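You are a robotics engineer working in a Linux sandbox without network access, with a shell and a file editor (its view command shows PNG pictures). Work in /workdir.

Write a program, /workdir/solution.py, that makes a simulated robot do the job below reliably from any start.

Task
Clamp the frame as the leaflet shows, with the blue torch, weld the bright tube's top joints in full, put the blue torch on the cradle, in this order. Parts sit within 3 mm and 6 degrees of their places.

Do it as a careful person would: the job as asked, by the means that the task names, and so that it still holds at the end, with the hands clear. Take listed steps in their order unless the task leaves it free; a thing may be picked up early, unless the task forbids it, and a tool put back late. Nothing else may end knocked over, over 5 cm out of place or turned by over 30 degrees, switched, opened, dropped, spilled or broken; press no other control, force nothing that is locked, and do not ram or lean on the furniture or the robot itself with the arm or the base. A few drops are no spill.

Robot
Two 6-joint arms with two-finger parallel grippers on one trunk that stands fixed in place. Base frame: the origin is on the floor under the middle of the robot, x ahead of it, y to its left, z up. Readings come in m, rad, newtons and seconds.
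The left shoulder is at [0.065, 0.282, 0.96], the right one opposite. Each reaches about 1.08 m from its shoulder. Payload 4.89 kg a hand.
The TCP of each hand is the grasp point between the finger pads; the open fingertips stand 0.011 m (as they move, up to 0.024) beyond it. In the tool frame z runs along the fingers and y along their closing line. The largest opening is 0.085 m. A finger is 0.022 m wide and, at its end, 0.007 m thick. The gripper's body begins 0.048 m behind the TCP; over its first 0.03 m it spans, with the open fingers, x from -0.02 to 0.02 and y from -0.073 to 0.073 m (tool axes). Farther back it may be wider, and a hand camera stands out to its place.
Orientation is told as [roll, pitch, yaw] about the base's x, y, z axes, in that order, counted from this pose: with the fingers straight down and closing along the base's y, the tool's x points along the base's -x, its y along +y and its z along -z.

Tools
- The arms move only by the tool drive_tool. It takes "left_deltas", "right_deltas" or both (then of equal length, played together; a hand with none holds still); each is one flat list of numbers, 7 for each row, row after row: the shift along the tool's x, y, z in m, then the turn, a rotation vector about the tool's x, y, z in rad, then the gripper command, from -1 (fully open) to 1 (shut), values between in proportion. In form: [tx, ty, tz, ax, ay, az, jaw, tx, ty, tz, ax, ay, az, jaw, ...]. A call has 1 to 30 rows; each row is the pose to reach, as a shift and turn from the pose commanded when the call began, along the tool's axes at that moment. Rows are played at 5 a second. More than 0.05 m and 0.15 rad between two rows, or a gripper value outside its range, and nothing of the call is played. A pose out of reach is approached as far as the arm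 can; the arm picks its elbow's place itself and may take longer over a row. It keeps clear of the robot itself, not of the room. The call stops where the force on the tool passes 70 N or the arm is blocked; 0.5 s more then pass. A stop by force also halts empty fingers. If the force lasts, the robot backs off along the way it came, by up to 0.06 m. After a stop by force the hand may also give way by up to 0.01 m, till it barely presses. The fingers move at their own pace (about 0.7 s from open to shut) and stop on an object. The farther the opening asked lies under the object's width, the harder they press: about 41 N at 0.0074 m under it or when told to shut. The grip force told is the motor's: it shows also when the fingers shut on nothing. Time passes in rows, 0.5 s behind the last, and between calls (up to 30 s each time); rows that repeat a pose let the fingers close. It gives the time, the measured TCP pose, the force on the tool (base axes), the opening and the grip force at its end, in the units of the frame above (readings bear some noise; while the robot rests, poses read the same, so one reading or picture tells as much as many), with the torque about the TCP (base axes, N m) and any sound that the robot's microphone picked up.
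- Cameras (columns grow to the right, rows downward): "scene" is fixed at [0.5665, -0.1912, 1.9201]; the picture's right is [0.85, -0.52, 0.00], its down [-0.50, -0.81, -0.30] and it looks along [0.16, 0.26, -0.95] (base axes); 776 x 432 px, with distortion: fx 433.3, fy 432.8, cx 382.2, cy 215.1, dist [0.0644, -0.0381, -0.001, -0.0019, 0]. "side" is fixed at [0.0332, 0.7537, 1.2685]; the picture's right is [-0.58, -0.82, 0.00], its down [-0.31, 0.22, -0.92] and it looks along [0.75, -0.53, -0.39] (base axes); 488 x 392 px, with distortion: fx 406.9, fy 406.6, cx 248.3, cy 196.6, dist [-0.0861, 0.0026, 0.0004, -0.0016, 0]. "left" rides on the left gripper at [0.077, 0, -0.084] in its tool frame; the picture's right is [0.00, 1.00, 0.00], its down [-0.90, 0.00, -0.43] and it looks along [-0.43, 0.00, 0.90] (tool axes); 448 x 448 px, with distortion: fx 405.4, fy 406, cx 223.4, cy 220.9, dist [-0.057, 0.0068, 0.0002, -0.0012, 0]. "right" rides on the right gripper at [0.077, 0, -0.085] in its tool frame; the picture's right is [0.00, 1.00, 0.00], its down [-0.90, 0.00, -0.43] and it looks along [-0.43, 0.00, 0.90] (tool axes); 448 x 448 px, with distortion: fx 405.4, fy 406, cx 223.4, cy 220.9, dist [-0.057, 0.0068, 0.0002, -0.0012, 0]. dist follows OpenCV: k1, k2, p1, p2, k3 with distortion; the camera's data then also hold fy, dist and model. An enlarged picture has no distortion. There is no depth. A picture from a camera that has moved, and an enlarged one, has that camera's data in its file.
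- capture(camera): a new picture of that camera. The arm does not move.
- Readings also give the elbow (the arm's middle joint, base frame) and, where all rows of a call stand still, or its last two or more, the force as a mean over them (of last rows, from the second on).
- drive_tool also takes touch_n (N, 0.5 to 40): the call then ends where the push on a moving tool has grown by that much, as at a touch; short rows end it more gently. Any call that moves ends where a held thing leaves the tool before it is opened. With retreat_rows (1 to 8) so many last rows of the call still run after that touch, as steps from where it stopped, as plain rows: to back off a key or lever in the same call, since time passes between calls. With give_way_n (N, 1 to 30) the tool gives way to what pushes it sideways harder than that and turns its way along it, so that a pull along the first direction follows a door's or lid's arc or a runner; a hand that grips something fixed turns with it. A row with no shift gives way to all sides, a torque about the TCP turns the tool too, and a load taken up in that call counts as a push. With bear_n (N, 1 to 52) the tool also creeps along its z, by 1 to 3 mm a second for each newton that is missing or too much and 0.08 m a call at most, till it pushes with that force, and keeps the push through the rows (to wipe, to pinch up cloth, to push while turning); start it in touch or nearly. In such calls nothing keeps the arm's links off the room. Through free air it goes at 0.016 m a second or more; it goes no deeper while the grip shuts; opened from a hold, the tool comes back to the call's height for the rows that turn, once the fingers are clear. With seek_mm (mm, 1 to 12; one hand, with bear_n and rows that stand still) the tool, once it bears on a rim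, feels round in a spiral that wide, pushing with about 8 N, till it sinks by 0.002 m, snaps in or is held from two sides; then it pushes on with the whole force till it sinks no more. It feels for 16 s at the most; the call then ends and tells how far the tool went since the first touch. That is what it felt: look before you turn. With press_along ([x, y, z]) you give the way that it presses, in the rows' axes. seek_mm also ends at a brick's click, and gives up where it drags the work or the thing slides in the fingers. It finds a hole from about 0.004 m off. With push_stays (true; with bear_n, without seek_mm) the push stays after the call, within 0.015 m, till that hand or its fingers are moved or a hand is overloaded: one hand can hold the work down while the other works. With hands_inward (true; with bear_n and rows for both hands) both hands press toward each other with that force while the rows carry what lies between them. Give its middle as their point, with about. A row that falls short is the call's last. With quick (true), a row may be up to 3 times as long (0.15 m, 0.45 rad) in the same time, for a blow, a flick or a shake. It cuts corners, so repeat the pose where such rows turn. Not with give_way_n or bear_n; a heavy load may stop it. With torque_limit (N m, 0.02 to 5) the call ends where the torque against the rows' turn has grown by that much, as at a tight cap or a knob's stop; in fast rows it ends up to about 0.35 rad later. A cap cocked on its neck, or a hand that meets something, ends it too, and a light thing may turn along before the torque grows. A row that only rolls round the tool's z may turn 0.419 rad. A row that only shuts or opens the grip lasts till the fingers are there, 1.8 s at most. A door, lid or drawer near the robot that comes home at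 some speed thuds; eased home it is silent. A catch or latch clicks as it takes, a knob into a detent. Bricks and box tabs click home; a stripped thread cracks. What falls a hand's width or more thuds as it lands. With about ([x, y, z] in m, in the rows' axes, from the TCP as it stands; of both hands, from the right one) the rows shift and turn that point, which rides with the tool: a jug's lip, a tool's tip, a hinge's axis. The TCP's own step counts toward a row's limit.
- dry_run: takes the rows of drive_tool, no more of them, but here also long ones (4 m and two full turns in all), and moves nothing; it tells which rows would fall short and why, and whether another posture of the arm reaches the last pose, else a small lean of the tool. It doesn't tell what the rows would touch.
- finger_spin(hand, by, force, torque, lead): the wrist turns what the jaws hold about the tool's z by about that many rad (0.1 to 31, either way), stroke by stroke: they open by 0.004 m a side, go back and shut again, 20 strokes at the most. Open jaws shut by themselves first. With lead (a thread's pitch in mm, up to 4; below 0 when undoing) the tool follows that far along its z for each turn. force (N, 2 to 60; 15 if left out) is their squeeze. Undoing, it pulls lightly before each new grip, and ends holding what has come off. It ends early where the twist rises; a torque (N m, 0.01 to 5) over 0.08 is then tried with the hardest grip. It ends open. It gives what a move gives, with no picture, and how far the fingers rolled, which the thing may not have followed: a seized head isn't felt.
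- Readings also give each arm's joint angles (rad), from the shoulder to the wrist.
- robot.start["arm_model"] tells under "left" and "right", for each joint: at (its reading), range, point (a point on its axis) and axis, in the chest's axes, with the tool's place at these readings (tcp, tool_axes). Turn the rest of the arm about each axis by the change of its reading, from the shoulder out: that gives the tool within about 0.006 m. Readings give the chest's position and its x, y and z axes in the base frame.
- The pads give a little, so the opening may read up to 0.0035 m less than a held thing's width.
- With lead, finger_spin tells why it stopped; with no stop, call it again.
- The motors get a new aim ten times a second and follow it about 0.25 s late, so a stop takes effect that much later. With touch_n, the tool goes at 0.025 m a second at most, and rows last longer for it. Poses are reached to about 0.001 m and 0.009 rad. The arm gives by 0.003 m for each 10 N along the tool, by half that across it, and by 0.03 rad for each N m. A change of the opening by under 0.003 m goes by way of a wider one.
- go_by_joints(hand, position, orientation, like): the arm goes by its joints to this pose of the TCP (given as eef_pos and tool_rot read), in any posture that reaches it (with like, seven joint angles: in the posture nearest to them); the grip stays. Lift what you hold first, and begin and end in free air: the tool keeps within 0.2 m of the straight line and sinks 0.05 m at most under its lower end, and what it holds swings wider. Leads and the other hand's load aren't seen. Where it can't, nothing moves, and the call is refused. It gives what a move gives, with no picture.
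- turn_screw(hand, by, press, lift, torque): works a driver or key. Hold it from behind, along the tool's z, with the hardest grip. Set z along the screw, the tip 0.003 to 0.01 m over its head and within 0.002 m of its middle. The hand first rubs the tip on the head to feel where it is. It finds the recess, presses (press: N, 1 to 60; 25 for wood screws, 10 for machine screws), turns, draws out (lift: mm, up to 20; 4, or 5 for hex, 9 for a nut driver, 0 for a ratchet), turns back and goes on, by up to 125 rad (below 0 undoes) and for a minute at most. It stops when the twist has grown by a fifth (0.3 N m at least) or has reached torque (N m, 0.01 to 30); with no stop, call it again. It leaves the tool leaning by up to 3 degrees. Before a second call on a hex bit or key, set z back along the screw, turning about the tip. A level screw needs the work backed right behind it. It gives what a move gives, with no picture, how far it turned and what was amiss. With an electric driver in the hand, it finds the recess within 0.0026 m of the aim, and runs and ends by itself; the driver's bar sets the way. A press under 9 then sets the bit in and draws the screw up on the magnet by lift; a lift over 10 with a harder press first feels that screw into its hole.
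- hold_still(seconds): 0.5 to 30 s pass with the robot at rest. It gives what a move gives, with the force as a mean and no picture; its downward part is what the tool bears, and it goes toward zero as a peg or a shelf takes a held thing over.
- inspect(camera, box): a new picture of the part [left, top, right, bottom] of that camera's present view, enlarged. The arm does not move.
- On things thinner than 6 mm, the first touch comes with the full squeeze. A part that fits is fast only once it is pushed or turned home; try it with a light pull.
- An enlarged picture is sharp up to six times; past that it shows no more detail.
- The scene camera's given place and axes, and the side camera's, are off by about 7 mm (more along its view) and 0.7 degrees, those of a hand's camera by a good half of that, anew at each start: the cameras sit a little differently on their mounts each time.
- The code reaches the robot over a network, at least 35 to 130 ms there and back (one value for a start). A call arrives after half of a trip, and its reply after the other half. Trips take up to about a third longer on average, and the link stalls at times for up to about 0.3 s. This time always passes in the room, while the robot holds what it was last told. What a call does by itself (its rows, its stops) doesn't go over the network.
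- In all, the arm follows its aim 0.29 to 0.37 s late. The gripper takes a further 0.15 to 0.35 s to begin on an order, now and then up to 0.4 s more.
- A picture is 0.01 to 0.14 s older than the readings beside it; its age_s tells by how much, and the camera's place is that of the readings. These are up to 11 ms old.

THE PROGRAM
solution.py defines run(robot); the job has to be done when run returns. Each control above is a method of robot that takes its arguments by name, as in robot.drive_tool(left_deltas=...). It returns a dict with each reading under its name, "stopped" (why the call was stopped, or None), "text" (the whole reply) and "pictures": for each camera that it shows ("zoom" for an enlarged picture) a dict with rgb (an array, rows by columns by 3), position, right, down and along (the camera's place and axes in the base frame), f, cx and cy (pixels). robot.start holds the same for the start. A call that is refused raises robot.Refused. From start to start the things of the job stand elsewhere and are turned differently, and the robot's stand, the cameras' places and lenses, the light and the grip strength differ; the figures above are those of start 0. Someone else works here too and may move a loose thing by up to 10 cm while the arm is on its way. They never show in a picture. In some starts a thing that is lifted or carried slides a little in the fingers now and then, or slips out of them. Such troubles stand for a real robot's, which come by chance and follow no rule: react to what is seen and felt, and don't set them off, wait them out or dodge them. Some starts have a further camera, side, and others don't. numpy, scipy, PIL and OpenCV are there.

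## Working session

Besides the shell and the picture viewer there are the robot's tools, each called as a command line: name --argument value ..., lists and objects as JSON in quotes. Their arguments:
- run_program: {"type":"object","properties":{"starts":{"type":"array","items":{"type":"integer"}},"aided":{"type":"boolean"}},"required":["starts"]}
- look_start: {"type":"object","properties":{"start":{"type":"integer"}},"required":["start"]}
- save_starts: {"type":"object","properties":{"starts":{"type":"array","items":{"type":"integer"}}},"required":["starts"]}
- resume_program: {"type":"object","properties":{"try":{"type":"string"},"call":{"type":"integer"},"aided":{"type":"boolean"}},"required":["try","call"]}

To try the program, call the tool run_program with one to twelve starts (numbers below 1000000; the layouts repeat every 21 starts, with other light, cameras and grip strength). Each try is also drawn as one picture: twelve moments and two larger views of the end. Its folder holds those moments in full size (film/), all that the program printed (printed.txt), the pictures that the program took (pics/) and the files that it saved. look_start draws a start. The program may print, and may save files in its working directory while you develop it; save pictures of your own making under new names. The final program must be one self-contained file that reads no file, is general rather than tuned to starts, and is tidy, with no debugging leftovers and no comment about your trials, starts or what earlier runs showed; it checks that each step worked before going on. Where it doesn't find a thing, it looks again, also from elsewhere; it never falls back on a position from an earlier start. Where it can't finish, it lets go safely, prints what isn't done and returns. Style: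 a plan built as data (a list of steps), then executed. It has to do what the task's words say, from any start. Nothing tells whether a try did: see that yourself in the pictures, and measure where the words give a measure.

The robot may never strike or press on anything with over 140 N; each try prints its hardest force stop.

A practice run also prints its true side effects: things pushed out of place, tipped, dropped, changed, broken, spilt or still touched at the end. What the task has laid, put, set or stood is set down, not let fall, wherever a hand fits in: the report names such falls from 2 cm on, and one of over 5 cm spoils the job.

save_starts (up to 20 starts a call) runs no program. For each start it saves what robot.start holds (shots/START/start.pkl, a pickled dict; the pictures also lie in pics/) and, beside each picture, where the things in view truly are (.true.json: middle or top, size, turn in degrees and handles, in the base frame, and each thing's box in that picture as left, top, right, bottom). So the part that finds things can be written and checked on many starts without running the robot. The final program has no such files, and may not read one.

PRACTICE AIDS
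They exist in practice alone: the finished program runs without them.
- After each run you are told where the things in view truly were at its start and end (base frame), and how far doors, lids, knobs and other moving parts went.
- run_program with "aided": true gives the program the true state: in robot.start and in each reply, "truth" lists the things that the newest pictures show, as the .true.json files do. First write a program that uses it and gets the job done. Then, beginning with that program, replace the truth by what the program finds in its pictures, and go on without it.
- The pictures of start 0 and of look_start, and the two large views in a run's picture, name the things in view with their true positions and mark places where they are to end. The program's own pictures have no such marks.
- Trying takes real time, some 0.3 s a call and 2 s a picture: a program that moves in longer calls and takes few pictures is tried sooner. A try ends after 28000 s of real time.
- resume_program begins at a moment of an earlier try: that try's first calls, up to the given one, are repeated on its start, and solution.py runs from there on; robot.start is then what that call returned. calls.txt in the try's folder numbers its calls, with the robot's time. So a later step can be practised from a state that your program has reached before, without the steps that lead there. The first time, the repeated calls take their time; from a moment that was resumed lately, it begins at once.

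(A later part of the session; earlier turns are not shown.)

```bash
cd /workdir; cat src/p4_vision.py
```

```text
# ------------------------------------------------------------------------------------------ vision

VIVID = 0.36        # the tint from which a colour counts


def blur(image, sigma):
    return cv2.GaussianBlur(image, (0, 0), sigma)


def lookup(image, pixels):
    """The image's values between its pixels."""
    values = [ndimage.map_coordinates(layer, (pixels[..., 1], pixels[..., 0]), order=1, mode="nearest")
              for layer in np.atleast_3d(image).transpose(2, 0, 1)]
    return values[0] if image.ndim == 2 else np.stack(values, axis=-1)


def tint(colours, hue):
    return (colours * hue).sum(-1) / ((colours * np.abs(hue)).sum(-1) + 20)


class View:
    """An undistorted picture with its camera's pose and the robot's own boxes at that moment."""

    def __init__(self, picture, pose, body):
        self.image = np.asarray(picture["rgb"], np.float32)
        self.focal, self.centre = picture["f"], np.array([picture["cx"], picture["cy"]]) - 0.5
        self.size = np.array(self.image.shape[1::-1])
        self.pose, self.body = pose, body[~inside(pose[None, :3, 3], body)[:, 0]]

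    @property
    def eye(self):
        return self.pose[:3, 3]

    def project(self, points):
        local = (points - self.eye) @ self.pose[:3, :3]
        return self.focal * local[..., :2] / np.maximum(local[..., 2:], 1) + self.centre

    def on_level(self, pixels, height):
        """Where the pixels' rays meet a level plane."""
        rays = np.insert((pixels - self.centre) / self.focal, 2, 1, axis=-1) @ self.pose[:3, :3].T
        return self.eye + rays * (height - self.eye[2]) / rays[..., 2:]

    def pixel_size(self, point):
        return (point - self.eye) @ self.pose[:3, 2] / self.focal

    def shows(self, points, blockers=()):
        pixels = self.project(points)
        boxes = np.array([*self.body, *blockers])
        return ((pixels > 2) & (pixels < self.size - 3)).all(-1) & ~hidden(self.eye, points, boxes)

    def cover(self, boxes):
        """The pixels that boxes take up."""
        mask = np.zeros(self.image.shape[:2], np.uint8)
        for corners in (apply(one, CORNERS) for one in boxes):
            if ((corners - self.eye) @ self.pose[:3, 2]).min() > 5:
                cv2.fillConvexPoly(mask, cv2.convexHull(self.project(corners).round().astype(np.int32)), 1)
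        return mask


class Chart:
    """Views laid flat on a level rectangle, given by a pose and the x and y ranges in it."""

    def __init__(self, views, pose, xs, ys, pitch):
        self.pose, self.pitch = pose @ shift(xs[0], ys[0]), pitch
        cells = np.meshgrid(np.arange((xs[1] - xs[0]) / pitch), np.arange((ys[1] - ys[0]) / pitch))
        points = self.point(np.stack(cells, axis=-1))
        self.image = np.zeros(points.shape, np.float32)
        self.sources = np.full(points.shape[:2], -1)
        self.maps = [(view, view.project(points).astype(np.float32)) for view in views]
        for number, (view, pixels) in enumerate(self.maps):
            fine = pitch / view.pixel_size(points.mean((0, 1)))
            image = blur(view.image, 0.4 * fine) if fine > 1.2 else view.image
            shown = cv2.remap(1 - view.cover(view.body), pixels, None, cv2.INTER_NEAREST) > 0
            shown &= ((pixels >= 1) & (pixels <= view.size - 2)).all(-1)
            self.image[shown] = cv2.remap(image, pixels, None, cv2.INTER_CUBIC)[shown].clip(0, 255)
            self.sources[shown] = number
        self.valid = self.sources >= 0

    def point(self, cells):
        return apply(self.pose, np.insert(np.asarray(cells, float) * self.pitch, 2, 0, axis=-1))

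    def free(self, boxes):
        """The cells that show something other than these boxes."""
        return np.any([(cv2.remap(view.cover(boxes), pixels, None, cv2.INTER_NEAREST) == 0) & (self.sources == number)
                       for number, (view, pixels) in enumerate(self.maps)], axis=0)


# The fixture plate is found, and the cameras are calibrated, by the plate's sixteen holes.

def dark_spots(view, level, span):
    """Points on a level where the view shows round dark spots of the holes' size."""
    pitch = max(0.7 * view.pixel_size(level[:3, 3]), 0.5)
    chart = Chart([view], level, (-span, span), (-span, span), pitch)
    grey = chart.image.mean(2)
    width = int(20 / pitch) | 1
    ground = cv2.morphologyEx(grey, cv2.MORPH_CLOSE, cv2.getStructuringElement(cv2.MORPH_ELLIPSE, (width, width)))
    dark = np.clip((0.85 - grey / (ground + 1)) / 0.3, 0, 1) * (ground > np.median(grey[chart.valid]) * 0.7)
    labels, _ = ndimage.label(dark > 0.3)
    spots = []
    for index, window in enumerate(ndimage.find_objects(labels), 1):
        rows, columns = np.nonzero(labels[window] == index)
        if not 45 < len(rows) * pitch ** 2 < 190 or not chart.valid[window].all():
            continue
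        cells = np.c_[columns + window[1].start, rows + window[0].start]
        weights = dark[cells[:, 1], cells[:, 0]]
        spread = np.linalg.eigvalsh(np.cov(cells.T, aweights=weights))
        if spread[0] > (0.75 - 0.15 * pitch) * spread[1]:
            spots.append(chart.point(np.average(cells, axis=0, weights=weights)))
    return np.array(spots).reshape(-1, 3)


def find_holes(view, level, span):
    """The numbers and pixels of the plate's holes in a view, and the bench pose that they suggest."""
    spots = dark_spots(view, level, span)
    seen, pattern = spots[:, 0] + 1j * spots[:, 1], HOLES[:, 0] + 1j * HOLES[:, 1]
    best = (0, None, None)
    for (one, other), (a, b) in itertools.product(itertools.permutations(seen, 2), ((0, 15), (3, 12), (5, 10), (6, 9))):
        scale = (other - one) / (pattern[b] - pattern[a])
        if 0.85 < abs(scale) < 1.15 and scale.real > 0:
            middle = (one + other) / 2
            misses = np.abs(middle + scale * pattern[:, None] - seen).min(1)
            best = max(best, (np.maximum(1 - misses / 6, 0).sum(), middle, scale), key=lambda option: option[0])
    if best[0] < 9.5:
        return None
    _, middle, scale = best
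    misses = np.abs(middle + scale * pattern[:, None] - seen)
    numbers = np.nonzero(misses.min(1) < 4)[0]
    centre = view.eye + (np.array([middle.real, middle.imag, level[2, 3]]) - view.eye) / abs(scale)
    return numbers, view.project(spots[misses.argmin(1)[numbers]]), shift(*centre) @ turn("z", np.angle(scale, deg=True))


def calibrate(sightings, bench):
    """The bench pose and each camera's correction from (camera, view, hole numbers, pixels)."""
    cameras = sorted({camera for camera, *_ in sightings})
    spreads = np.array([[8.0] * 3 + [0.7] * 3 if camera == "scene" else [4.0] * 3 + [0.4] * 3 for camera in cameras])

    def unpack(values):
        return (shift(*values[:3]) @ bench @ turn("z", values[3]),
                dict(zip(cameras, map(twist, values[4:].reshape(-1, 6)))))

    def misses(values):
        pose, corrections = unpack(values)
        errors = [values[4:] / spreads.ravel()]
        for camera, view, numbers, pixels in sightings:
            points = apply(view.pose @ inv(view.pose @ corrections[camera]) @ pose, HOLES[numbers])
            errors.append(((view.project(points) - pixels) * view.pixel_size(pose[:3, 3]) / 0.5).ravel())
        return np.concatenate(errors)

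    result = least_squares(misses, np.zeros(4 + spreads.size), loss="soft_l1", f_scale=2.0)
    return *unpack(result.x), 0.5 * np.sqrt(np.mean(result.fun[spreads.size:] ** 2))


# Shapes are fitted to the edges in the views.

def edge_runs(view, shape, pose, blockers):
    """A shape's edge runs that a view shows: their numbers, outward ways and whether they are tinted outline."""
    numbers, outward, outline = shape.visible(apply(inv(pose), view.eye))
    middles = apply(pose, shape.runs[numbers].mean(1))
    shown = view.shows(middles + 2 * unit(view.eye - middles), blockers)
    return numbers[shown], outward[shown], outline[shown] & shape.hues[numbers[shown]].any(1)


def contrast(inner, outer, hues, tinted):
    """How well colours on two sides of an edge bear it out; 1 and more is a clear edge."""
    ratio = np.abs(np.log((inner.sum(-1) + 30) / (outer.sum(-1) + 30))) / 0.1
    if not hues.any():
        return ratio
    drop = np.maximum(((inner - outer) * hues).sum(-1), 0) / (0.1 * (inner * np.abs(hues)).sum(-1) + 5)
    return np.where(tinted, drop, ratio * (tint(outer, hues) > 0.2))


def match_edges(view, shape, pose, blockers, reach):
    """For each shown edge run: its middle, outward way, the offset to the picture's edge, its strength and length."""
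    numbers, outward, tinted = edge_runs(view, shape, pose, blockers)
    points, outward = apply(pose, shape.runs[numbers]), outward @ pose[:3, :3].T
    pitch = max(0.5 * view.pixel_size(pose[:3, 3]), reach / 16)
    count = int(reach / pitch) + 2
    steps = np.arange(-count - 3, count + 4) * pitch
    probes = points[:, :, None] + steps[:, None] * outward[:, None, None]
    profiles = ndimage.uniform_filter1d(lookup(view.image, view.project(probes)).mean(1), 3, axis=1)
    strength = contrast(profiles[:, :-4], profiles[:, 4:], shape.hues[numbers, None], tinted[:, None])
    slope = strength[:, 1:-1]
    peaks = (slope >= strength[:, :-2]) & (slope >= strength[:, 2:])
    best = (np.sqrt(slope) * peaks * np.exp(-0.5 * (steps[3:-3] / reach) ** 2)).argmax(1)
    before, top, after = (strength[np.arange(len(best)), best + k] for k in range(3))
    offsets = steps[3:-3][best] + pitch * np.clip(0.5 * (after - before) / (2 * top - before - after + 1e-6), -1, 1)
    return points.mean(1), outward, offsets, np.minimum(top, 1) * peaks.any(1), shape.lengths[numbers], tinted


@dataclass
class Fit:
    pose: np.ndarray
    support: float      # share of the shown edges that the pictures bear out, in the worst direction
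    length: float       # length of the shown edges
    spread: np.ndarray  # standard deviations along and about the axes of the prior


def fit(views, shape, pose, blockers, slack, axes=None, reaches=(4, 2.5, 1.5, 1, 0.8)):
    """Refine a pose. Slack gives the likely error of the first pose along and about the axes."""
    axes = np.eye(3) if axes is None else axes[:3, :3]
    moved = np.zeros(6)
    for reach in reaches:
        middles, outward, offsets, strengths, lengths, tinted = map(np.concatenate, zip(
            *(match_edges(view, shape, pose, blockers, reach) for view in views)))
        centre = apply(pose, shape.middle)
        levers = np.c_[outward @ axes, np.radians(cross(middles - centre, outward) @ axes)]
        noise = max(0.3, reach / 4, *(0.5 * view.pixel_size(centre) for view in views))
        trust = strengths * np.minimum(lengths, 6) / 6 * np.where(tinted | (reach < 2) | ~shape.hues.any(), 1, 0.1)
        step = np.zeros(6)
        for scale in (3, 2, 1, 1):
            weights = trust / (1 + ((offsets - levers @ step) / (scale * noise)) ** 2) / noise ** 2
            normal = levers.T * weights @ levers + np.diag(np.power(slack, -2.0))
            step = np.linalg.solve(normal, levers.T @ (weights * offsets) - moved / np.square(slack))
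        moved += step
        pose = shift(*centre) @ twist(np.r_[axes @ step[:3], axes @ step[3:]]) @ shift(*-centre) @ pose
    borne = strengths * np.exp(-0.5 * ((offsets - levers @ step) / (1.5 * noise)) ** 2)
    telling = lengths[:, None] * (outward @ pose[:3, :3]) ** 2
    shares = (borne @ telling + 15 * borne @ lengths / max(lengths.sum(), 1)) / (telling.sum(0) + 15)
    return Fit(pose, shares.min(), lengths.sum(), np.sqrt(np.diag(inv(normal))))


def rank_poses(views, shape, pose, options, blockers, width=1.5):
    """Poses near a pose, sorted by how well the views bear out the shape's edges there."""
    total = np.zeros(len(options))
    for view in views:
        numbers, outward, tinted = edge_runs(view, shape, pose, blockers)
        image = blur(view.image, max(0.5 * width / view.pixel_size(pose[:3, 3]), 0.6))
        inner, outer = (lookup(image, view.project(
            (shape.runs[numbers].mean(1) + side * width * outward) @ options[:, :3, :3].transpose(0, 2, 1) + options[:, None, :3, 3]))
            for side in (-1, 1))
        strength = contrast(inner, outer, shape.hues[numbers], tinted)
        weights = shape.lengths[numbers] * np.where(np.abs(shape.along[numbers, 0]) < 0.5, 2, 1) * (1 + 2 * tinted)
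        total += (strength / (strength + 2)) @ weights
    return options[np.argsort(-total)]


def search(views, shape, pose, blockers, slack, axes=None):
    """Fit a shape whose pose may be off by up to about twice the slack."""
    middle = shift(*apply(pose, shape.middle))
    middle[:3, :3] = np.eye(3) if axes is None else axes[:3, :3]
    steps = [1.5] * 3 + [np.degrees(1.5 / shape.radius)] * 3
    grids = [np.linspace(-2 * s, 2 * s, 2 * min(int(2 * s / step), 8) + 1) if s > step else [0] for s, step in zip(slack, steps)]
    options = middle @ twist(np.array(list(itertools.product(*grids)))) @ inv(middle) @ pose
    starts = [pose]
    for option in rank_poses(views, shape, pose, options, blockers)[:60]:
        if len(starts) < 4 and all(norm(apply(option, shape.corners) - apply(s, shape.corners), axis=1).max() > 3 for s in starts):
            starts.append(option)
    return max((fit(views, shape, start, blockers, slack, axes, (2.5, 1.5, 1, 0.8)) for start in starts),
               key=lambda found: found.support)


# Nests are found by their colour and outline.

def yellowest(chart, masked):
    """The middle of the chart's fullest yellow patch of a nest's size, and how much of it is yellow."""
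    yellow = (tint(chart.image, YELLOW) > VIVID) & (chart.image[..., 1] > 35) & chart.free(masked)
    _, share, _, cell = cv2.minMaxLoc(blur(yellow.astype(np.float32), 13 / chart.pitch))
    return chart.point(cell), share


class NestMap:
    """A view's surroundings of a point at one cell a mm: 1 where yellow, -1 where not, 0 where unknown."""
    HALF = 64

    def __init__(self, view, point, blockers, yellow):
        self.view, self.scale, self.middle = view, view.pixel_size(point), view.project(point)
        cells = np.stack(np.meshgrid(*[np.arange(-self.HALF, self.HALF + 1)] * 2), axis=-1)
        pixels = self.middle + cells / self.scale
        high = tint(lookup(blur(view.image, max(0.4 / self.scale, 0.3)), pixels), YELLOW)
        near = view.on_level(pixels, point[2] + 12).reshape(-1, 3)
        known = view.shows(near, grown(blockers, 1.0)).reshape(high.shape)
        self.values = (np.clip((high - VIVID) / 0.08, -1, 1) * known).astype(np.float32)
        self.values[(lookup(view.cover(yellow), pixels) > 0) & (self.values > 0)] = 0

    def outline(self, pose, half):
        def cells(points):
            return cv2.convexHull((((self.view.project(points) - self.middle) * self.scale + half) * 8).astype(np.int32))

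        mask = np.zeros((2 * half + 1,) * 2, np.float32)
        for piece in NEST.shape.pieces:
            cv2.fillConvexPoly(mask, cells(apply(pose, piece)), 1, shift=3)
        if pose[:3, 2] @ (self.view.eye - pose[:3, 3]) < 0:
            for pin in NEST_PINS:
                cv2.fillConvexPoly(mask, cells(apply(pose, pin)), -0.7, shift=3)
        return mask

    def best_place(self, pose):
        """The agreement at the outline's best place, and the pixel to which the map's middle moves for it."""
        _, value, _, cell = cv2.minMaxLoc(cv2.matchTemplate(self.values, self.outline(pose, 36), cv2.TM_CCORR))
        return value, self.middle + (np.array(cell) + 36 - self.HALF) / self.scale

    def agreement(self, pose):
        return (self.values * self.outline(pose, self.HALF)).sum()


def nearest_point(views, pixels, guess, slack):
    """The point that the views see at these pixels, drawn weakly toward a guess."""
    weights = np.diag(np.power(slack, -2.0))
    normal, pull = weights, weights @ guess
    for view, pixel in zip(views, pixels):
        way = unit(view.on_level(pixel, guess[2]) - view.eye)
        across = np.eye(3) - np.outer(way, way)
        normal, pull = normal + across, pull + across @ view.eye
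    return np.linalg.solve(normal, pull)


def find_nest(views, point, blockers, yellow, attitudes, slack):
    """The fit of a nest near a point, tried from some attitudes, and the share of its outline that is yellow."""
    maps = [NestMap(view, point, blockers, yellow) for view in views]
    options = []
    for attitude in attitudes:
        values, pixels = zip(*(one.best_place(shift(*point) @ attitude @ shift(*-NEST.shape.middle)) for one in maps))
        options.append((sum(values), attitude, pixels))
    fits = []
    for _, attitude, pixels in sorted(options, key=lambda option: -option[0])[:3 + len(options) // 50]:
        start = shift(*nearest_point(views, pixels, point, slack[:3])) @ attitude @ shift(*-NEST.shape.middle)
        fits.append(fit(views, NEST.shape, start, blockers, slack, reaches=(4, 3, 2.5, 2, 1.5, 1, 0.8)))

    def merit(found):
        return sum(one.agreement(found.pose) for one in maps) / (1500 * len(maps))

    best = max(fits, key=lambda found: merit(found) + found.support)
    return best, merit(best)


UPRIGHT = [turn("z", yaw) for yaw in range(0, 360, 15)]
ON_ITS_PINS = [yaw @ turn("x", roll) for yaw in UPRIGHT for roll in (0, 36, -36)]
ANY_WAY_UP = [yaw @ frame(np.zeros(3), up, (1, 0.01, 0.3)).T for yaw in UPRIGHT
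              for up in itertools.product((-1, 0, 1), repeat=3) if any(up)]


# Bars are found by their straight edges.

def bar_poses(chart, kind, masked, count):
    """The likeliest poses of a bar whose top face lies in the chart, with scores."""
    length, bright = kind.outer[0, 0] * 2 / chart.pitch, kind is TUBE
    half, end = int(round(12 / chart.pitch)), int(round(length / 2))
    valid = (cv2.erode(chart.valid.astype(np.uint8), np.ones((5, 5))) * chart.free(masked)).astype(np.float32)
    grey = np.log(chart.image.mean(2) + 10)
    grey -= blur(grey * valid, 50 / chart.pitch) / (blur(valid, 50 / chart.pitch) + 1e-6)
    size = int(np.hypot(*grey.shape))
    best, angles = np.zeros(grey.shape, np.float32), np.zeros(grey.shape)
    for angle in np.arange(0, 180, 2.5):
        warp = cv2.getRotationMatrix2D((grey.shape[1] / 2, grey.shape[0] / 2), angle, 1)
        warp[:, 2] += (size - np.array(grey.shape[::-1])) / 2
        level, seen = (cv2.warpAffine(layer, warp, (size, size)) for layer in (grey, valid))
        sides, ends = (np.abs(cv2.blur(cv2.Sobel(level, cv2.CV_32F, *way) * seen, window))
                       for way, window in (((0, 1), (end // 2, 1)), ((1, 0), (1, 2 * half - 2))))
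        sides = cv2.dilate(sides / (sides + 0.5), np.ones((2, 1)))
        ends = cv2.dilate(ends / (ends + 0.5), np.ones((1, 2)))
        sides = cv2.blur(sides, (3 * end // 2, 1))
        inner = cv2.blur(level * seen, (2 * end - 2, 2 * half - 4))
        one, other = np.roll(sides, half, 0), np.roll(sides, -half, 0)
        score = 0.6 * np.sqrt(np.maximum(one * other, 0)) + 0.2 * (np.roll(ends, end, 1) + np.roll(ends, -end, 1))
        score *= np.clip(0.6 + 3 * (inner - 0.15 if bright else 0.05 - inner), 0, 1)
        score = cv2.warpAffine(score, warp, grey.shape[::-1], flags=cv2.WARP_INVERSE_MAP | cv2.INTER_LINEAR)
        angles[score > best] = angle
        best = np.maximum(best, score)
    found = []
    for _ in range(count):
        _, score, _, cell = cv2.minMaxLoc(best)
        angle = angles[cell[::-1]]
        found.append((score, shift(*chart.point(cell) - chart.pose[:3, 3]) @ chart.pose @ turn("z", angle) @ shift(z=-12.5)))
        cv2.fillConvexPoly(best, cv2.boxPoints((cell, (1.6 * length, 3.6 * half), angle)).astype(np.int32), 0)
    return found


def patches(image, hue, least=VIVID):
    """The pixels of each patch of a hue that no other hue outdoes, the largest first."""
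    tints = tint(blur(image, 0.7), hue)
    labels, _ = ndimage.label((tints > least) & (tints > tint(image, YELLOW) + 0.15))
    found = [np.argwhere(labels[window] == number)[:, ::-1] + (window[1].start, window[0].start)
             for number, window in enumerate(ndimage.find_objects(labels), 1)]
    return sorted(found, key=len, reverse=True)


def leaflet_foot(chart):
    """The pose of the nearest long edge across the chart behind which it gets brighter, and how clear it is."""
    rise = cv2.Sobel(blur(np.log(chart.image.mean(2) + 10), 2 / chart.pitch), cv2.CV_32F, 1, 0) / (8 * chart.pitch)
    rise = np.clip(rise / 0.012, 0, 1) * cv2.erode(chart.valid.astype(np.uint8), np.ones((9, 9)))
    half, options = int(LEAFLET_WIDTH / 2 / chart.pitch), []
    for angle in range(-30, 31):
        end = half * np.array([-np.sin(np.radians(angle)), np.cos(np.radians(angle))])
        line = cv2.line(np.zeros((2 * half + 1,) * 2, np.float32), *np.int32([half - end, half + end]), 1)
        clear = cv2.filter2D(rise, -1, line / line.sum(), borderType=cv2.BORDER_CONSTANT)
        _, score, _, cell = cv2.minMaxLoc(clear - np.arange(clear.shape[1]) * chart.pitch / 700)
        options.append((score, cell, angle, clear[cell[::-1]]))
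    _, cell, angle, clear = max(options)
    return chart.pose @ shift(*np.multiply(cell, chart.pitch)) @ turn("z", angle), clear
```

```bash
cd /workdir; cat src/p5_robot.py src/p6_move.py src/p7_survey.py
```

```text
# ------------------------------------------------------------------------------------------- robot

ROWS = 30      # the most that a call takes


class Arms:
    """The robot's arms, in mm and degrees.

    Rows count from the pose last commanded. A free tool hangs a little off that pose, and this sag is made up for;
    so a hand's aim, where the tool is meant to be, is the commanded pose with the sag.
    """

    def __init__(self, robot):
        self.robot, self.readings = robot, robot.start
        self.aims = {hand: self.tool(hand) for hand in HANDS}
        self.sags = {hand: np.eye(4) for hand in HANDS}
        self.asked = {hand: FULL_OPENING for hand in HANDS}

    def tool(self, hand):
        pose = shift(*1000 * np.array(self.readings[hand + "_eef_pos"]))
        pose[:3, :3] = Rotation.from_euler("xyz", self.readings[hand + "_tool_rot"]).as_matrix() * (-1, 1, -1)
        return pose

    def shoulder(self, hand):
        return 1000 * np.add(self.readings["chest position"], self.robot.start["arm_model"][hand]["point"][0])

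    def force(self, hand):
        return np.array(self.readings[hand + "_ft_force"])

    def opening(self, hand):
        return 1000 * self.readings[hand + "_opening"]

    def drive(self, tracks, **options):
        """Play a pose for each row and hand. Tells whether a touch ended it; any other stop is a setback."""
        while any(tracks.values()):
            count = min(self._rows_for_a_call(hand, track) for hand, track in tracks.items())
            rows = {hand + "_deltas": [float(value) for pose in track[:count] for value in self._row(hand, pose)]
                    for hand, track in tracks.items()}
            self.readings = self.robot.drive_tool(**rows, **options)
            stop = self.readings["stopped"] or ("out of reach" in self.readings["text"] and "out of reach")
            for hand, track in tracks.items():
                self._follow(hand, None if stop else track[count - 1])
            if stop and "as much as was asked" in stop:
                return True
            if stop:
                raise Setback(stop)
            tracks = {hand: track[count:] for hand, track in tracks.items()}
        return False

    def _rows_for_a_call(self, hand, track):
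        """Rows give their turn from the call's start, so a call stays under half a turn."""
        return len(list(itertools.takewhile(lambda pose: apart(self.aims[hand], pose)[1] < 165, track[:ROWS])))

    def _row(self, hand, pose):
        six = untwist(self.sags[hand] @ inv(self.aims[hand]) @ pose @ inv(self.sags[hand]))
        return *six[:3] / 1000, *np.radians(six[3:]), 1 - 2 * self.asked[hand] / FULL_OPENING

    def _follow(self, hand, aim):
        """Note a hand's new aim; after a stop there is none, and the commanded pose is the measured one."""
        if aim is None:
            self.aims[hand], self.sags[hand] = self.tool(hand), np.eye(4)
            return
        free = norm(self.force(hand)[:2]) < 2.5 and self.force(hand)[2] < 2
        trace(*(("   off aim", hand, untwist(inv(aim) @ self.tool(hand)), untwist(self.sags[hand]), self.force(hand), self.readings["t"]) if apart(aim, self.tool(hand))[0] > OFF_AIM else ()))
        more = twist(0.7 * free * untwist(inv(aim) @ self.tool(hand)))
        self.aims[hand], self.sags[hand] = aim @ more, self.sags[hand] @ more

    def glide(self, hand, stops, step=15.0, **options):
        """Go through poses in straight lines, pausing at each."""
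        legs = [straight(a, b, step, step / 3) for a, b in zip([self.aims[hand], *stops], stops)]
        return self.drive({hand: [pose for leg in legs for pose in leg + leg[-1:]]}, **options)

    def grip(self, hand, opening):
        self.asked[hand] = float(np.clip(opening, 0, FULL_OPENING))
        self.drive({hand: [self.aims[hand]] * 3})


class Cameras:
    """The hands' cameras and the one overhead, with their mounts as far as they are calibrated."""

    def __init__(self, robot, arms):
        self.robot, self.arms = robot, arms
        self.lenses = {name: robot.start["pictures"][name] for name in (*HANDS, "scene")}
        given = {name: frame(1000 * np.array(lens["position"]), lens["along"], lens["right"])
                 for name, lens in self.lenses.items()}
        self.mounts = {name: inv(self.carrier(name)) @ pose for name, pose in given.items()}

    def carrier(self, name):
        return self.arms.tool(name) if name in HANDS else np.eye(4)

    def view(self, name, body, points=None, margin=0.0):
        """A new picture, enlarged so that it just holds the points with a margin round them."""
        lens, pose = self.lenses[name], self.carrier(name) @ self.mounts[name]
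        size = np.array(np.shape(lens["rgb"])[1::-1])
        middle, half = size / 2, size / 2
        if points is not None:
            local = apply(inv(pose), points)
            depths = np.maximum(local[:, 2:], 20)
            pixels = lens["f"] * local[:, :2] / depths + (lens["cx"], lens["cy"])
            half = size * np.clip(((np.ptp(pixels, axis=0) / 2 + margin * lens["f"] / depths.mean()) / size).max(), 1 / 12, 0.5)
            middle = np.clip((pixels.min(0) + pixels.max(0)) / 2, half, size - half)
        window = np.r_[middle - half, middle + half].round().astype(int).tolist()
        return View(self.robot.inspect(camera=name, box=window)["pictures"]["zoom"], pose, body)


# ------------------------------------------------------------------------------- moving and looking

class Mover:
    """Moves the hands through the cell, clear of all that is known to be in it, and points their cameras."""

    def __init__(self, robot):
        self.arms = Arms(robot)
        self.cameras = Cameras(robot, self.arms)
        self.cell = Cell({hand: self.arms.shoulder(hand) for hand in HANDS})
        self.loads = dict.fromkeys(HANDS)

    def riding(self, hand):
        """The boxes of a hand and of its load, in the tool frame."""
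        boxes, load = hand_boxes(np.clip(self.arms.opening(hand), 0, FULL_OPENING)), self.loads[hand]
        return boxes if load is None else np.concatenate([boxes, load.boxes()])

    def limb(self, hand):
        tool = self.arms.tool(hand)
        return np.concatenate([tool @ self.riding(hand), self.cell.posture(hand, tool).boxes()])

    def obstacles(self, hand, but=None):
        return np.concatenate([self.cell.obstacles(but), grown(self.limb(OTHER[hand]), 4)])

    def try_travel(self, hand, goal):
        """Go to a tool pose by a free way, if there is one."""
        cell, start, load = self.cell, self.arms.aims[hand], self.loads[hand]
        boxes, obstacles = self.riding(hand), self.obstacles(hand)
        way_out, way_in = ([end, *(cell.way_out(hand, end, boxes, obstacles, or_stay=True) or [])] for end in (start, goal))
        way = cell.route(hand, way_out[-1], way_in[-1], boxes, obstacles, load and load.pose)
        if way is None:
            return False
        self.arms.glide(hand, way_out[1:])
        track = []
        for a, b in zip(way, way[1:]):
            roomy = cell.room(hand, cell.leg(hand, a, b, 20), boxes, obstacles, -5).min() > 11
            leg = cell.leg(hand, a, b, 22 if not roomy else 32 if load else 44)
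            track += [*leg, leg[-1], leg[-1]]
        self.arms.drive({hand: track[:-1]})
        self.arms.glide(hand, way_in[-2::-1] if way_in[1:] else [], 10)
        return True

    def travel(self, hand, goal):
        if not self.try_travel(hand, goal):
            raise Setback(f"no free way for the {hand} hand")

    def parking(self, hand):
        return frame(self.cell.shoulders[hand] + (340, SIDE[hand] * 130, 90), -UP, (-1, 0, 0))

    def park(self, *hands):
        """Take hands out of the way of the work and of the camera overhead."""
        away = [hand for hand in hands if apart(self.arms.aims[hand], self.parking(hand))[0] > 10]
        for hand in [hand for hand in away if not self.try_travel(hand, self.parking(hand))]:
            self.travel(hand, self.parking(hand))

    def view(self, camera, points=None, margin=0.0):
        tools = {hand: self.arms.tool(hand) for hand in HANDS}
        body = [np.concatenate([tool @ hand_boxes(self.arms.opening(hand)), self.cell.posture(hand, tool).boxes()])
                for hand, tool in tools.items()]
        return self.cameras.view(camera, np.concatenate(body), points, margin)

    def vantage(self, hand, points, distances, earlier=(), but=None, roll=None):
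        """Bring a hand's camera to where it sees the points from another side than the earlier views did."""
        mount, target, start = self.cameras.mounts[hand], points.mean(0), self.arms.aims[hand]
        blockers = np.concatenate([self.cell.obstacles(but), self.limb(OTHER[hand])])
        blockers = blockers[~inside(points, blockers).any(1)]
        tools, costs = self.cell.viewpoints(hand, mount, points, distances, self.riding(hand), self.obstacles(hand), blockers)
        for view in earlier:
            cosines = unit((tools @ mount)[:, :3, 3] - target) @ unit(view.eye - target)
            costs += np.maximum(45 - np.degrees(np.arccos(cosines.clip(-1, 1))), 0) / 7
        rolls = self.cell.posture(hand, tools).roll
        costs += norm(tools[:, :3, 3] - start[:3, 3], axis=1) / 500
        costs += np.abs(rolls - self.cell.posture(hand, start).roll) / 200 if roll is None else np.abs(rolls - roll) / 20
        return any(self.try_travel(hand, tool) for tool in tools[np.argsort(costs)[:6]])


# --------------------------------------------------------------------------------- knowing the cell

STOCK = {NEST: 4, BEAM: 2, TUBE: 1, TORCH: 1}
WORKTOP = ((-245, 270), (-560, 640))      # the part of the table on which parts are looked for
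ON_A_LEVEL = (4, 3, 0.1, 0.05, 0.05, 1.5)   # the slack of a bar that lies flat, in its own axes


class Surveyor(Mover):
    """Finds the fixture and the things around it."""

    def in_bench(self, points):
        return apply(self.cell.bench, points)

    def blockers(self, but=None):
        """What may hide a part from a camera."""
        return np.concatenate([self.cell.bench @ grown(PLATE[None], -1), self.cell.obstacles(but)[3:]])

    def yellow(self, but=None):
        nests = [part.boxes() for part in self.cell.loose + self.cell.fitted if part.kind is NEST and part is not but]
        return np.concatenate([self.cell.cradle @ grown(CRADLE, 4), *nests])

    def find_fixture(self):
        """Find the plate from overhead, calibrate all cameras by its holes and note where the leaflet stands."""
        cell = self.cell
        tracks = {hand: cell.leg(hand, cell.state(hand, self.arms.aims[hand]), cell.state(hand, self.parking(hand)), 44)
                  for hand in HANDS}
        rows = max(map(len, tracks.values())) + 1
        self.arms.drive({hand: [*track, *[track[-1]] * rows][:rows] for hand, track in tracks.items()})
        whole = self.view("scene")
        found = find_holes(whole, shift(850, 0, 770), 450)
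        if found is None:
            raise Setback("the fixture plate is not in sight")
        cell.bench = found[2]
        foot, clear = leaflet_foot(Chart([whole], cell.bench @ shift(z=TABLE_Z), (125, 440), (-200, 640), 2.0))
        foot = inv(cell.bench) @ foot if clear > 0.5 else shift(135, 220, TABLE_Z)
        cell.leaflet, cell.cradle = (cell.bench @ thing for thing in (foot @ LEAFLET, CRADLE_PLACE))
        cell.loose = [Part(TORCH, cell.cradle, 1.0)]
        sightings = self.sight_holes("scene", 60)
        for hand in HANDS:
            earlier = []
            for roll in (-10, -100, 0, 90, -60, 50):
                if len(earlier) < 4 and self.vantage(hand, self.in_bench(HOLES), (300, 340), earlier, roll=roll):
                    new = self.sight_holes(hand, 25)
                    earlier += [view for _, view, _, _ in new]
                    sightings += new
            self.park(hand)
        bench, corrections, error = calibrate(sightings, cell.bench)
        trace("calibration", len(sightings), error, untwist(bench), {k: untwist(v) for k, v in corrections.items()})
        if error > 0.5 or len(sightings) < 7 or len(corrections) < 3:
            raise Setback("the cameras do not agree on the plate's holes")
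        for camera, correction in corrections.items():
            self.cameras.mounts[camera] = self.cameras.mounts[camera] @ correction
        cell.bench = bench
        cell.leaflet, cell.cradle = (cell.bench @ thing for thing in (foot @ LEAFLET, CRADLE_PLACE))
        cell.loose = [Part(TORCH, cell.cradle, 1.0)]

    def sight_holes(self, camera, margin):
        view = self.view(camera, self.in_bench(HOLES), margin)
        found = find_holes(view, self.cell.bench, 170)
        return [] if found is None else [(camera, view, *found[:2])]

    def overhead_views(self):
        self.park(*HANDS)
        return [self.view("scene", self.in_bench([(x, y + dy, TABLE_Z) for x in WORKTOP[0] for dy in (-205, 205)]))
                for y in (-355, 40, 435)]

    def missing(self, kind):
        return STOCK[kind] - sum(part.kind is kind for part in self.cell.loose + self.cell.fitted)

    def survey(self):
        """Bring the list of loose parts up to date."""
        cell, views = self.cell, self.overhead_views()
        cell.loose = [part for part in cell.loose if self.unmoved(part, [clearest(views, part.centre)])]
        chart = Chart(views, cell.bench @ shift(z=TABLE_Z + 25), *WORKTOP, 1.5)
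        for kind in (NEST, TUBE, BEAM):
            while self.missing(kind):
                part = self.spot_nest(views, chart) if kind is NEST else self.spot_bar(views, chart, kind)
                if part is None:
                    break
                cell.loose.append(part)

    def unmoved(self, part, views):
        found = fit(views, part.kind.shape, part.pose, self.blockers(part), (1, 1, 0.5, 1, 1, 1), reaches=(1.5, 1, 0.8))
        trace("   unmoved", part.kind.name, round(found.support, 2), round(found.length), untwist(inv(part.pose) @ found.pose))
        return found.support > 0.5 and apart(found.pose, part.pose)[0] < 1.5 + part.doubt

    def on_ground(self, views, point, height):
        """The clearest view of a charted point, and where its ray is at a height over the table or the plate."""
        view = clearest(views, point)
        over_plate = inside(point[None], self.cell.bench @ grown(PLATE[None], 2) @ np.diag([1, 1, 9, 1])).any()
        return view, view.on_level(view.project(point), self.cell.bench[2, 3] + height + (0 if over_plate else TABLE_Z))

    def spot_nest(self, views, chart):
        point, share = yellowest(chart, np.concatenate([grown(self.yellow(), 3), self.cell.bench @ BACKDROP, self.cell.leaflet]))
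        if share < 0.25:
            return None
        view, point = self.on_ground(views, point, 21)
        found, merit = find_nest([view], point, self.blockers(), self.yellow(), ON_ITS_PINS, (6, 6, 1, 2, 2, 15))
        trace("   nest", apply(inv(self.cell.bench), point), round(share, 2), round(found.support, 2), round(merit, 2))
        return Part(NEST, found.pose, 3.0)

    def spot_bar(self, views, chart, kind):
        best = (0.15, None)
        for score, pose in bar_poses(chart, kind, grown(self.cell.obstacles()[2:], 2), 4):
            if score > best[0]:
                view, centre = self.on_ground(views, pose[:3, 3], 12.5)
                pose[:3, 3] = centre
                found = search([view], kind.shape, pose, self.blockers(), ON_A_LEVEL, pose)
                trace("  ", kind.name, apply(inv(self.cell.bench), found.pose[:3, 3]), round(score, 2), round(found.support, 2), round(found.length))
                best = max(best, (score * found.support, Part(kind, found.pose, 2.0)), key=lambda option: option[0])
        return best[1]

    def close_views(self, part, hand):
        """Two views of a part from different sides."""
        views, points = [], part.corners()
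        for hand in (hand, OTHER[hand]):
            for _ in range(2):
                if len(views) < 2 and self.vantage(hand, points, part.kind.ranges, views, part):
                    views.append(self.view(hand, points, 45))
        if not views:
            raise Setback(f"no camera gets to see the {part.kind.name}")
        return views

    def examine(self, part):
        """Measure a loose part, and those next to it, from close by."""
        hand = "left" if part.centre[1] > 0 else "right"
        self.park(OTHER[hand])
        views, blockers = self.close_views(part, hand), self.blockers(part)
        found = None
        for found in self.guesses(part, views, blockers):
            trace("   examine", part.kind.name, round(found.support, 2), round(found.length), untwist(inv(part.pose) @ found.pose), apply(inv(self.cell.bench), found.pose[:3, 3]))
            if found.support > 0.55:
                break
        else:
            self.cell.loose.remove(part)
            raise Setback(f"the {part.kind.name} is not where it was seen")
        part.pose, part.doubt = found.pose, 0.5
        for other in self.cell.loose:
            if other.doubt > 1 and all(view.shows(other.corners()).mean() > 0.7 for view in views):
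                found = fit(views, other.kind.shape, other.pose, self.blockers(other), (2, 2, 2, 3, 3, 3))
                if found.support > 0.6:
                    other.pose, other.doubt = found.pose, 1.0

    def guesses(self, part, views, blockers):
        """Fits of a part, with ever fewer assumptions on how it lies."""
        if part.kind is NEST:
            for attitudes in (ON_ITS_PINS, ANY_WAY_UP):
                yield find_nest(views, part.centre, blockers, self.yellow(part), attitudes, (6, 6, 9, 15, 15, 15))[0]
        else:
            yield search(views, part.kind.shape, part.pose, blockers, ON_A_LEVEL, part.pose)


def clearest(views, point):
    """The view that has a point nearest to its middle."""
    return min(views, key=lambda view: np.abs(view.project(point) / view.size - 0.5).max() + hidden(view.eye, point[None], view.body)[0])
```

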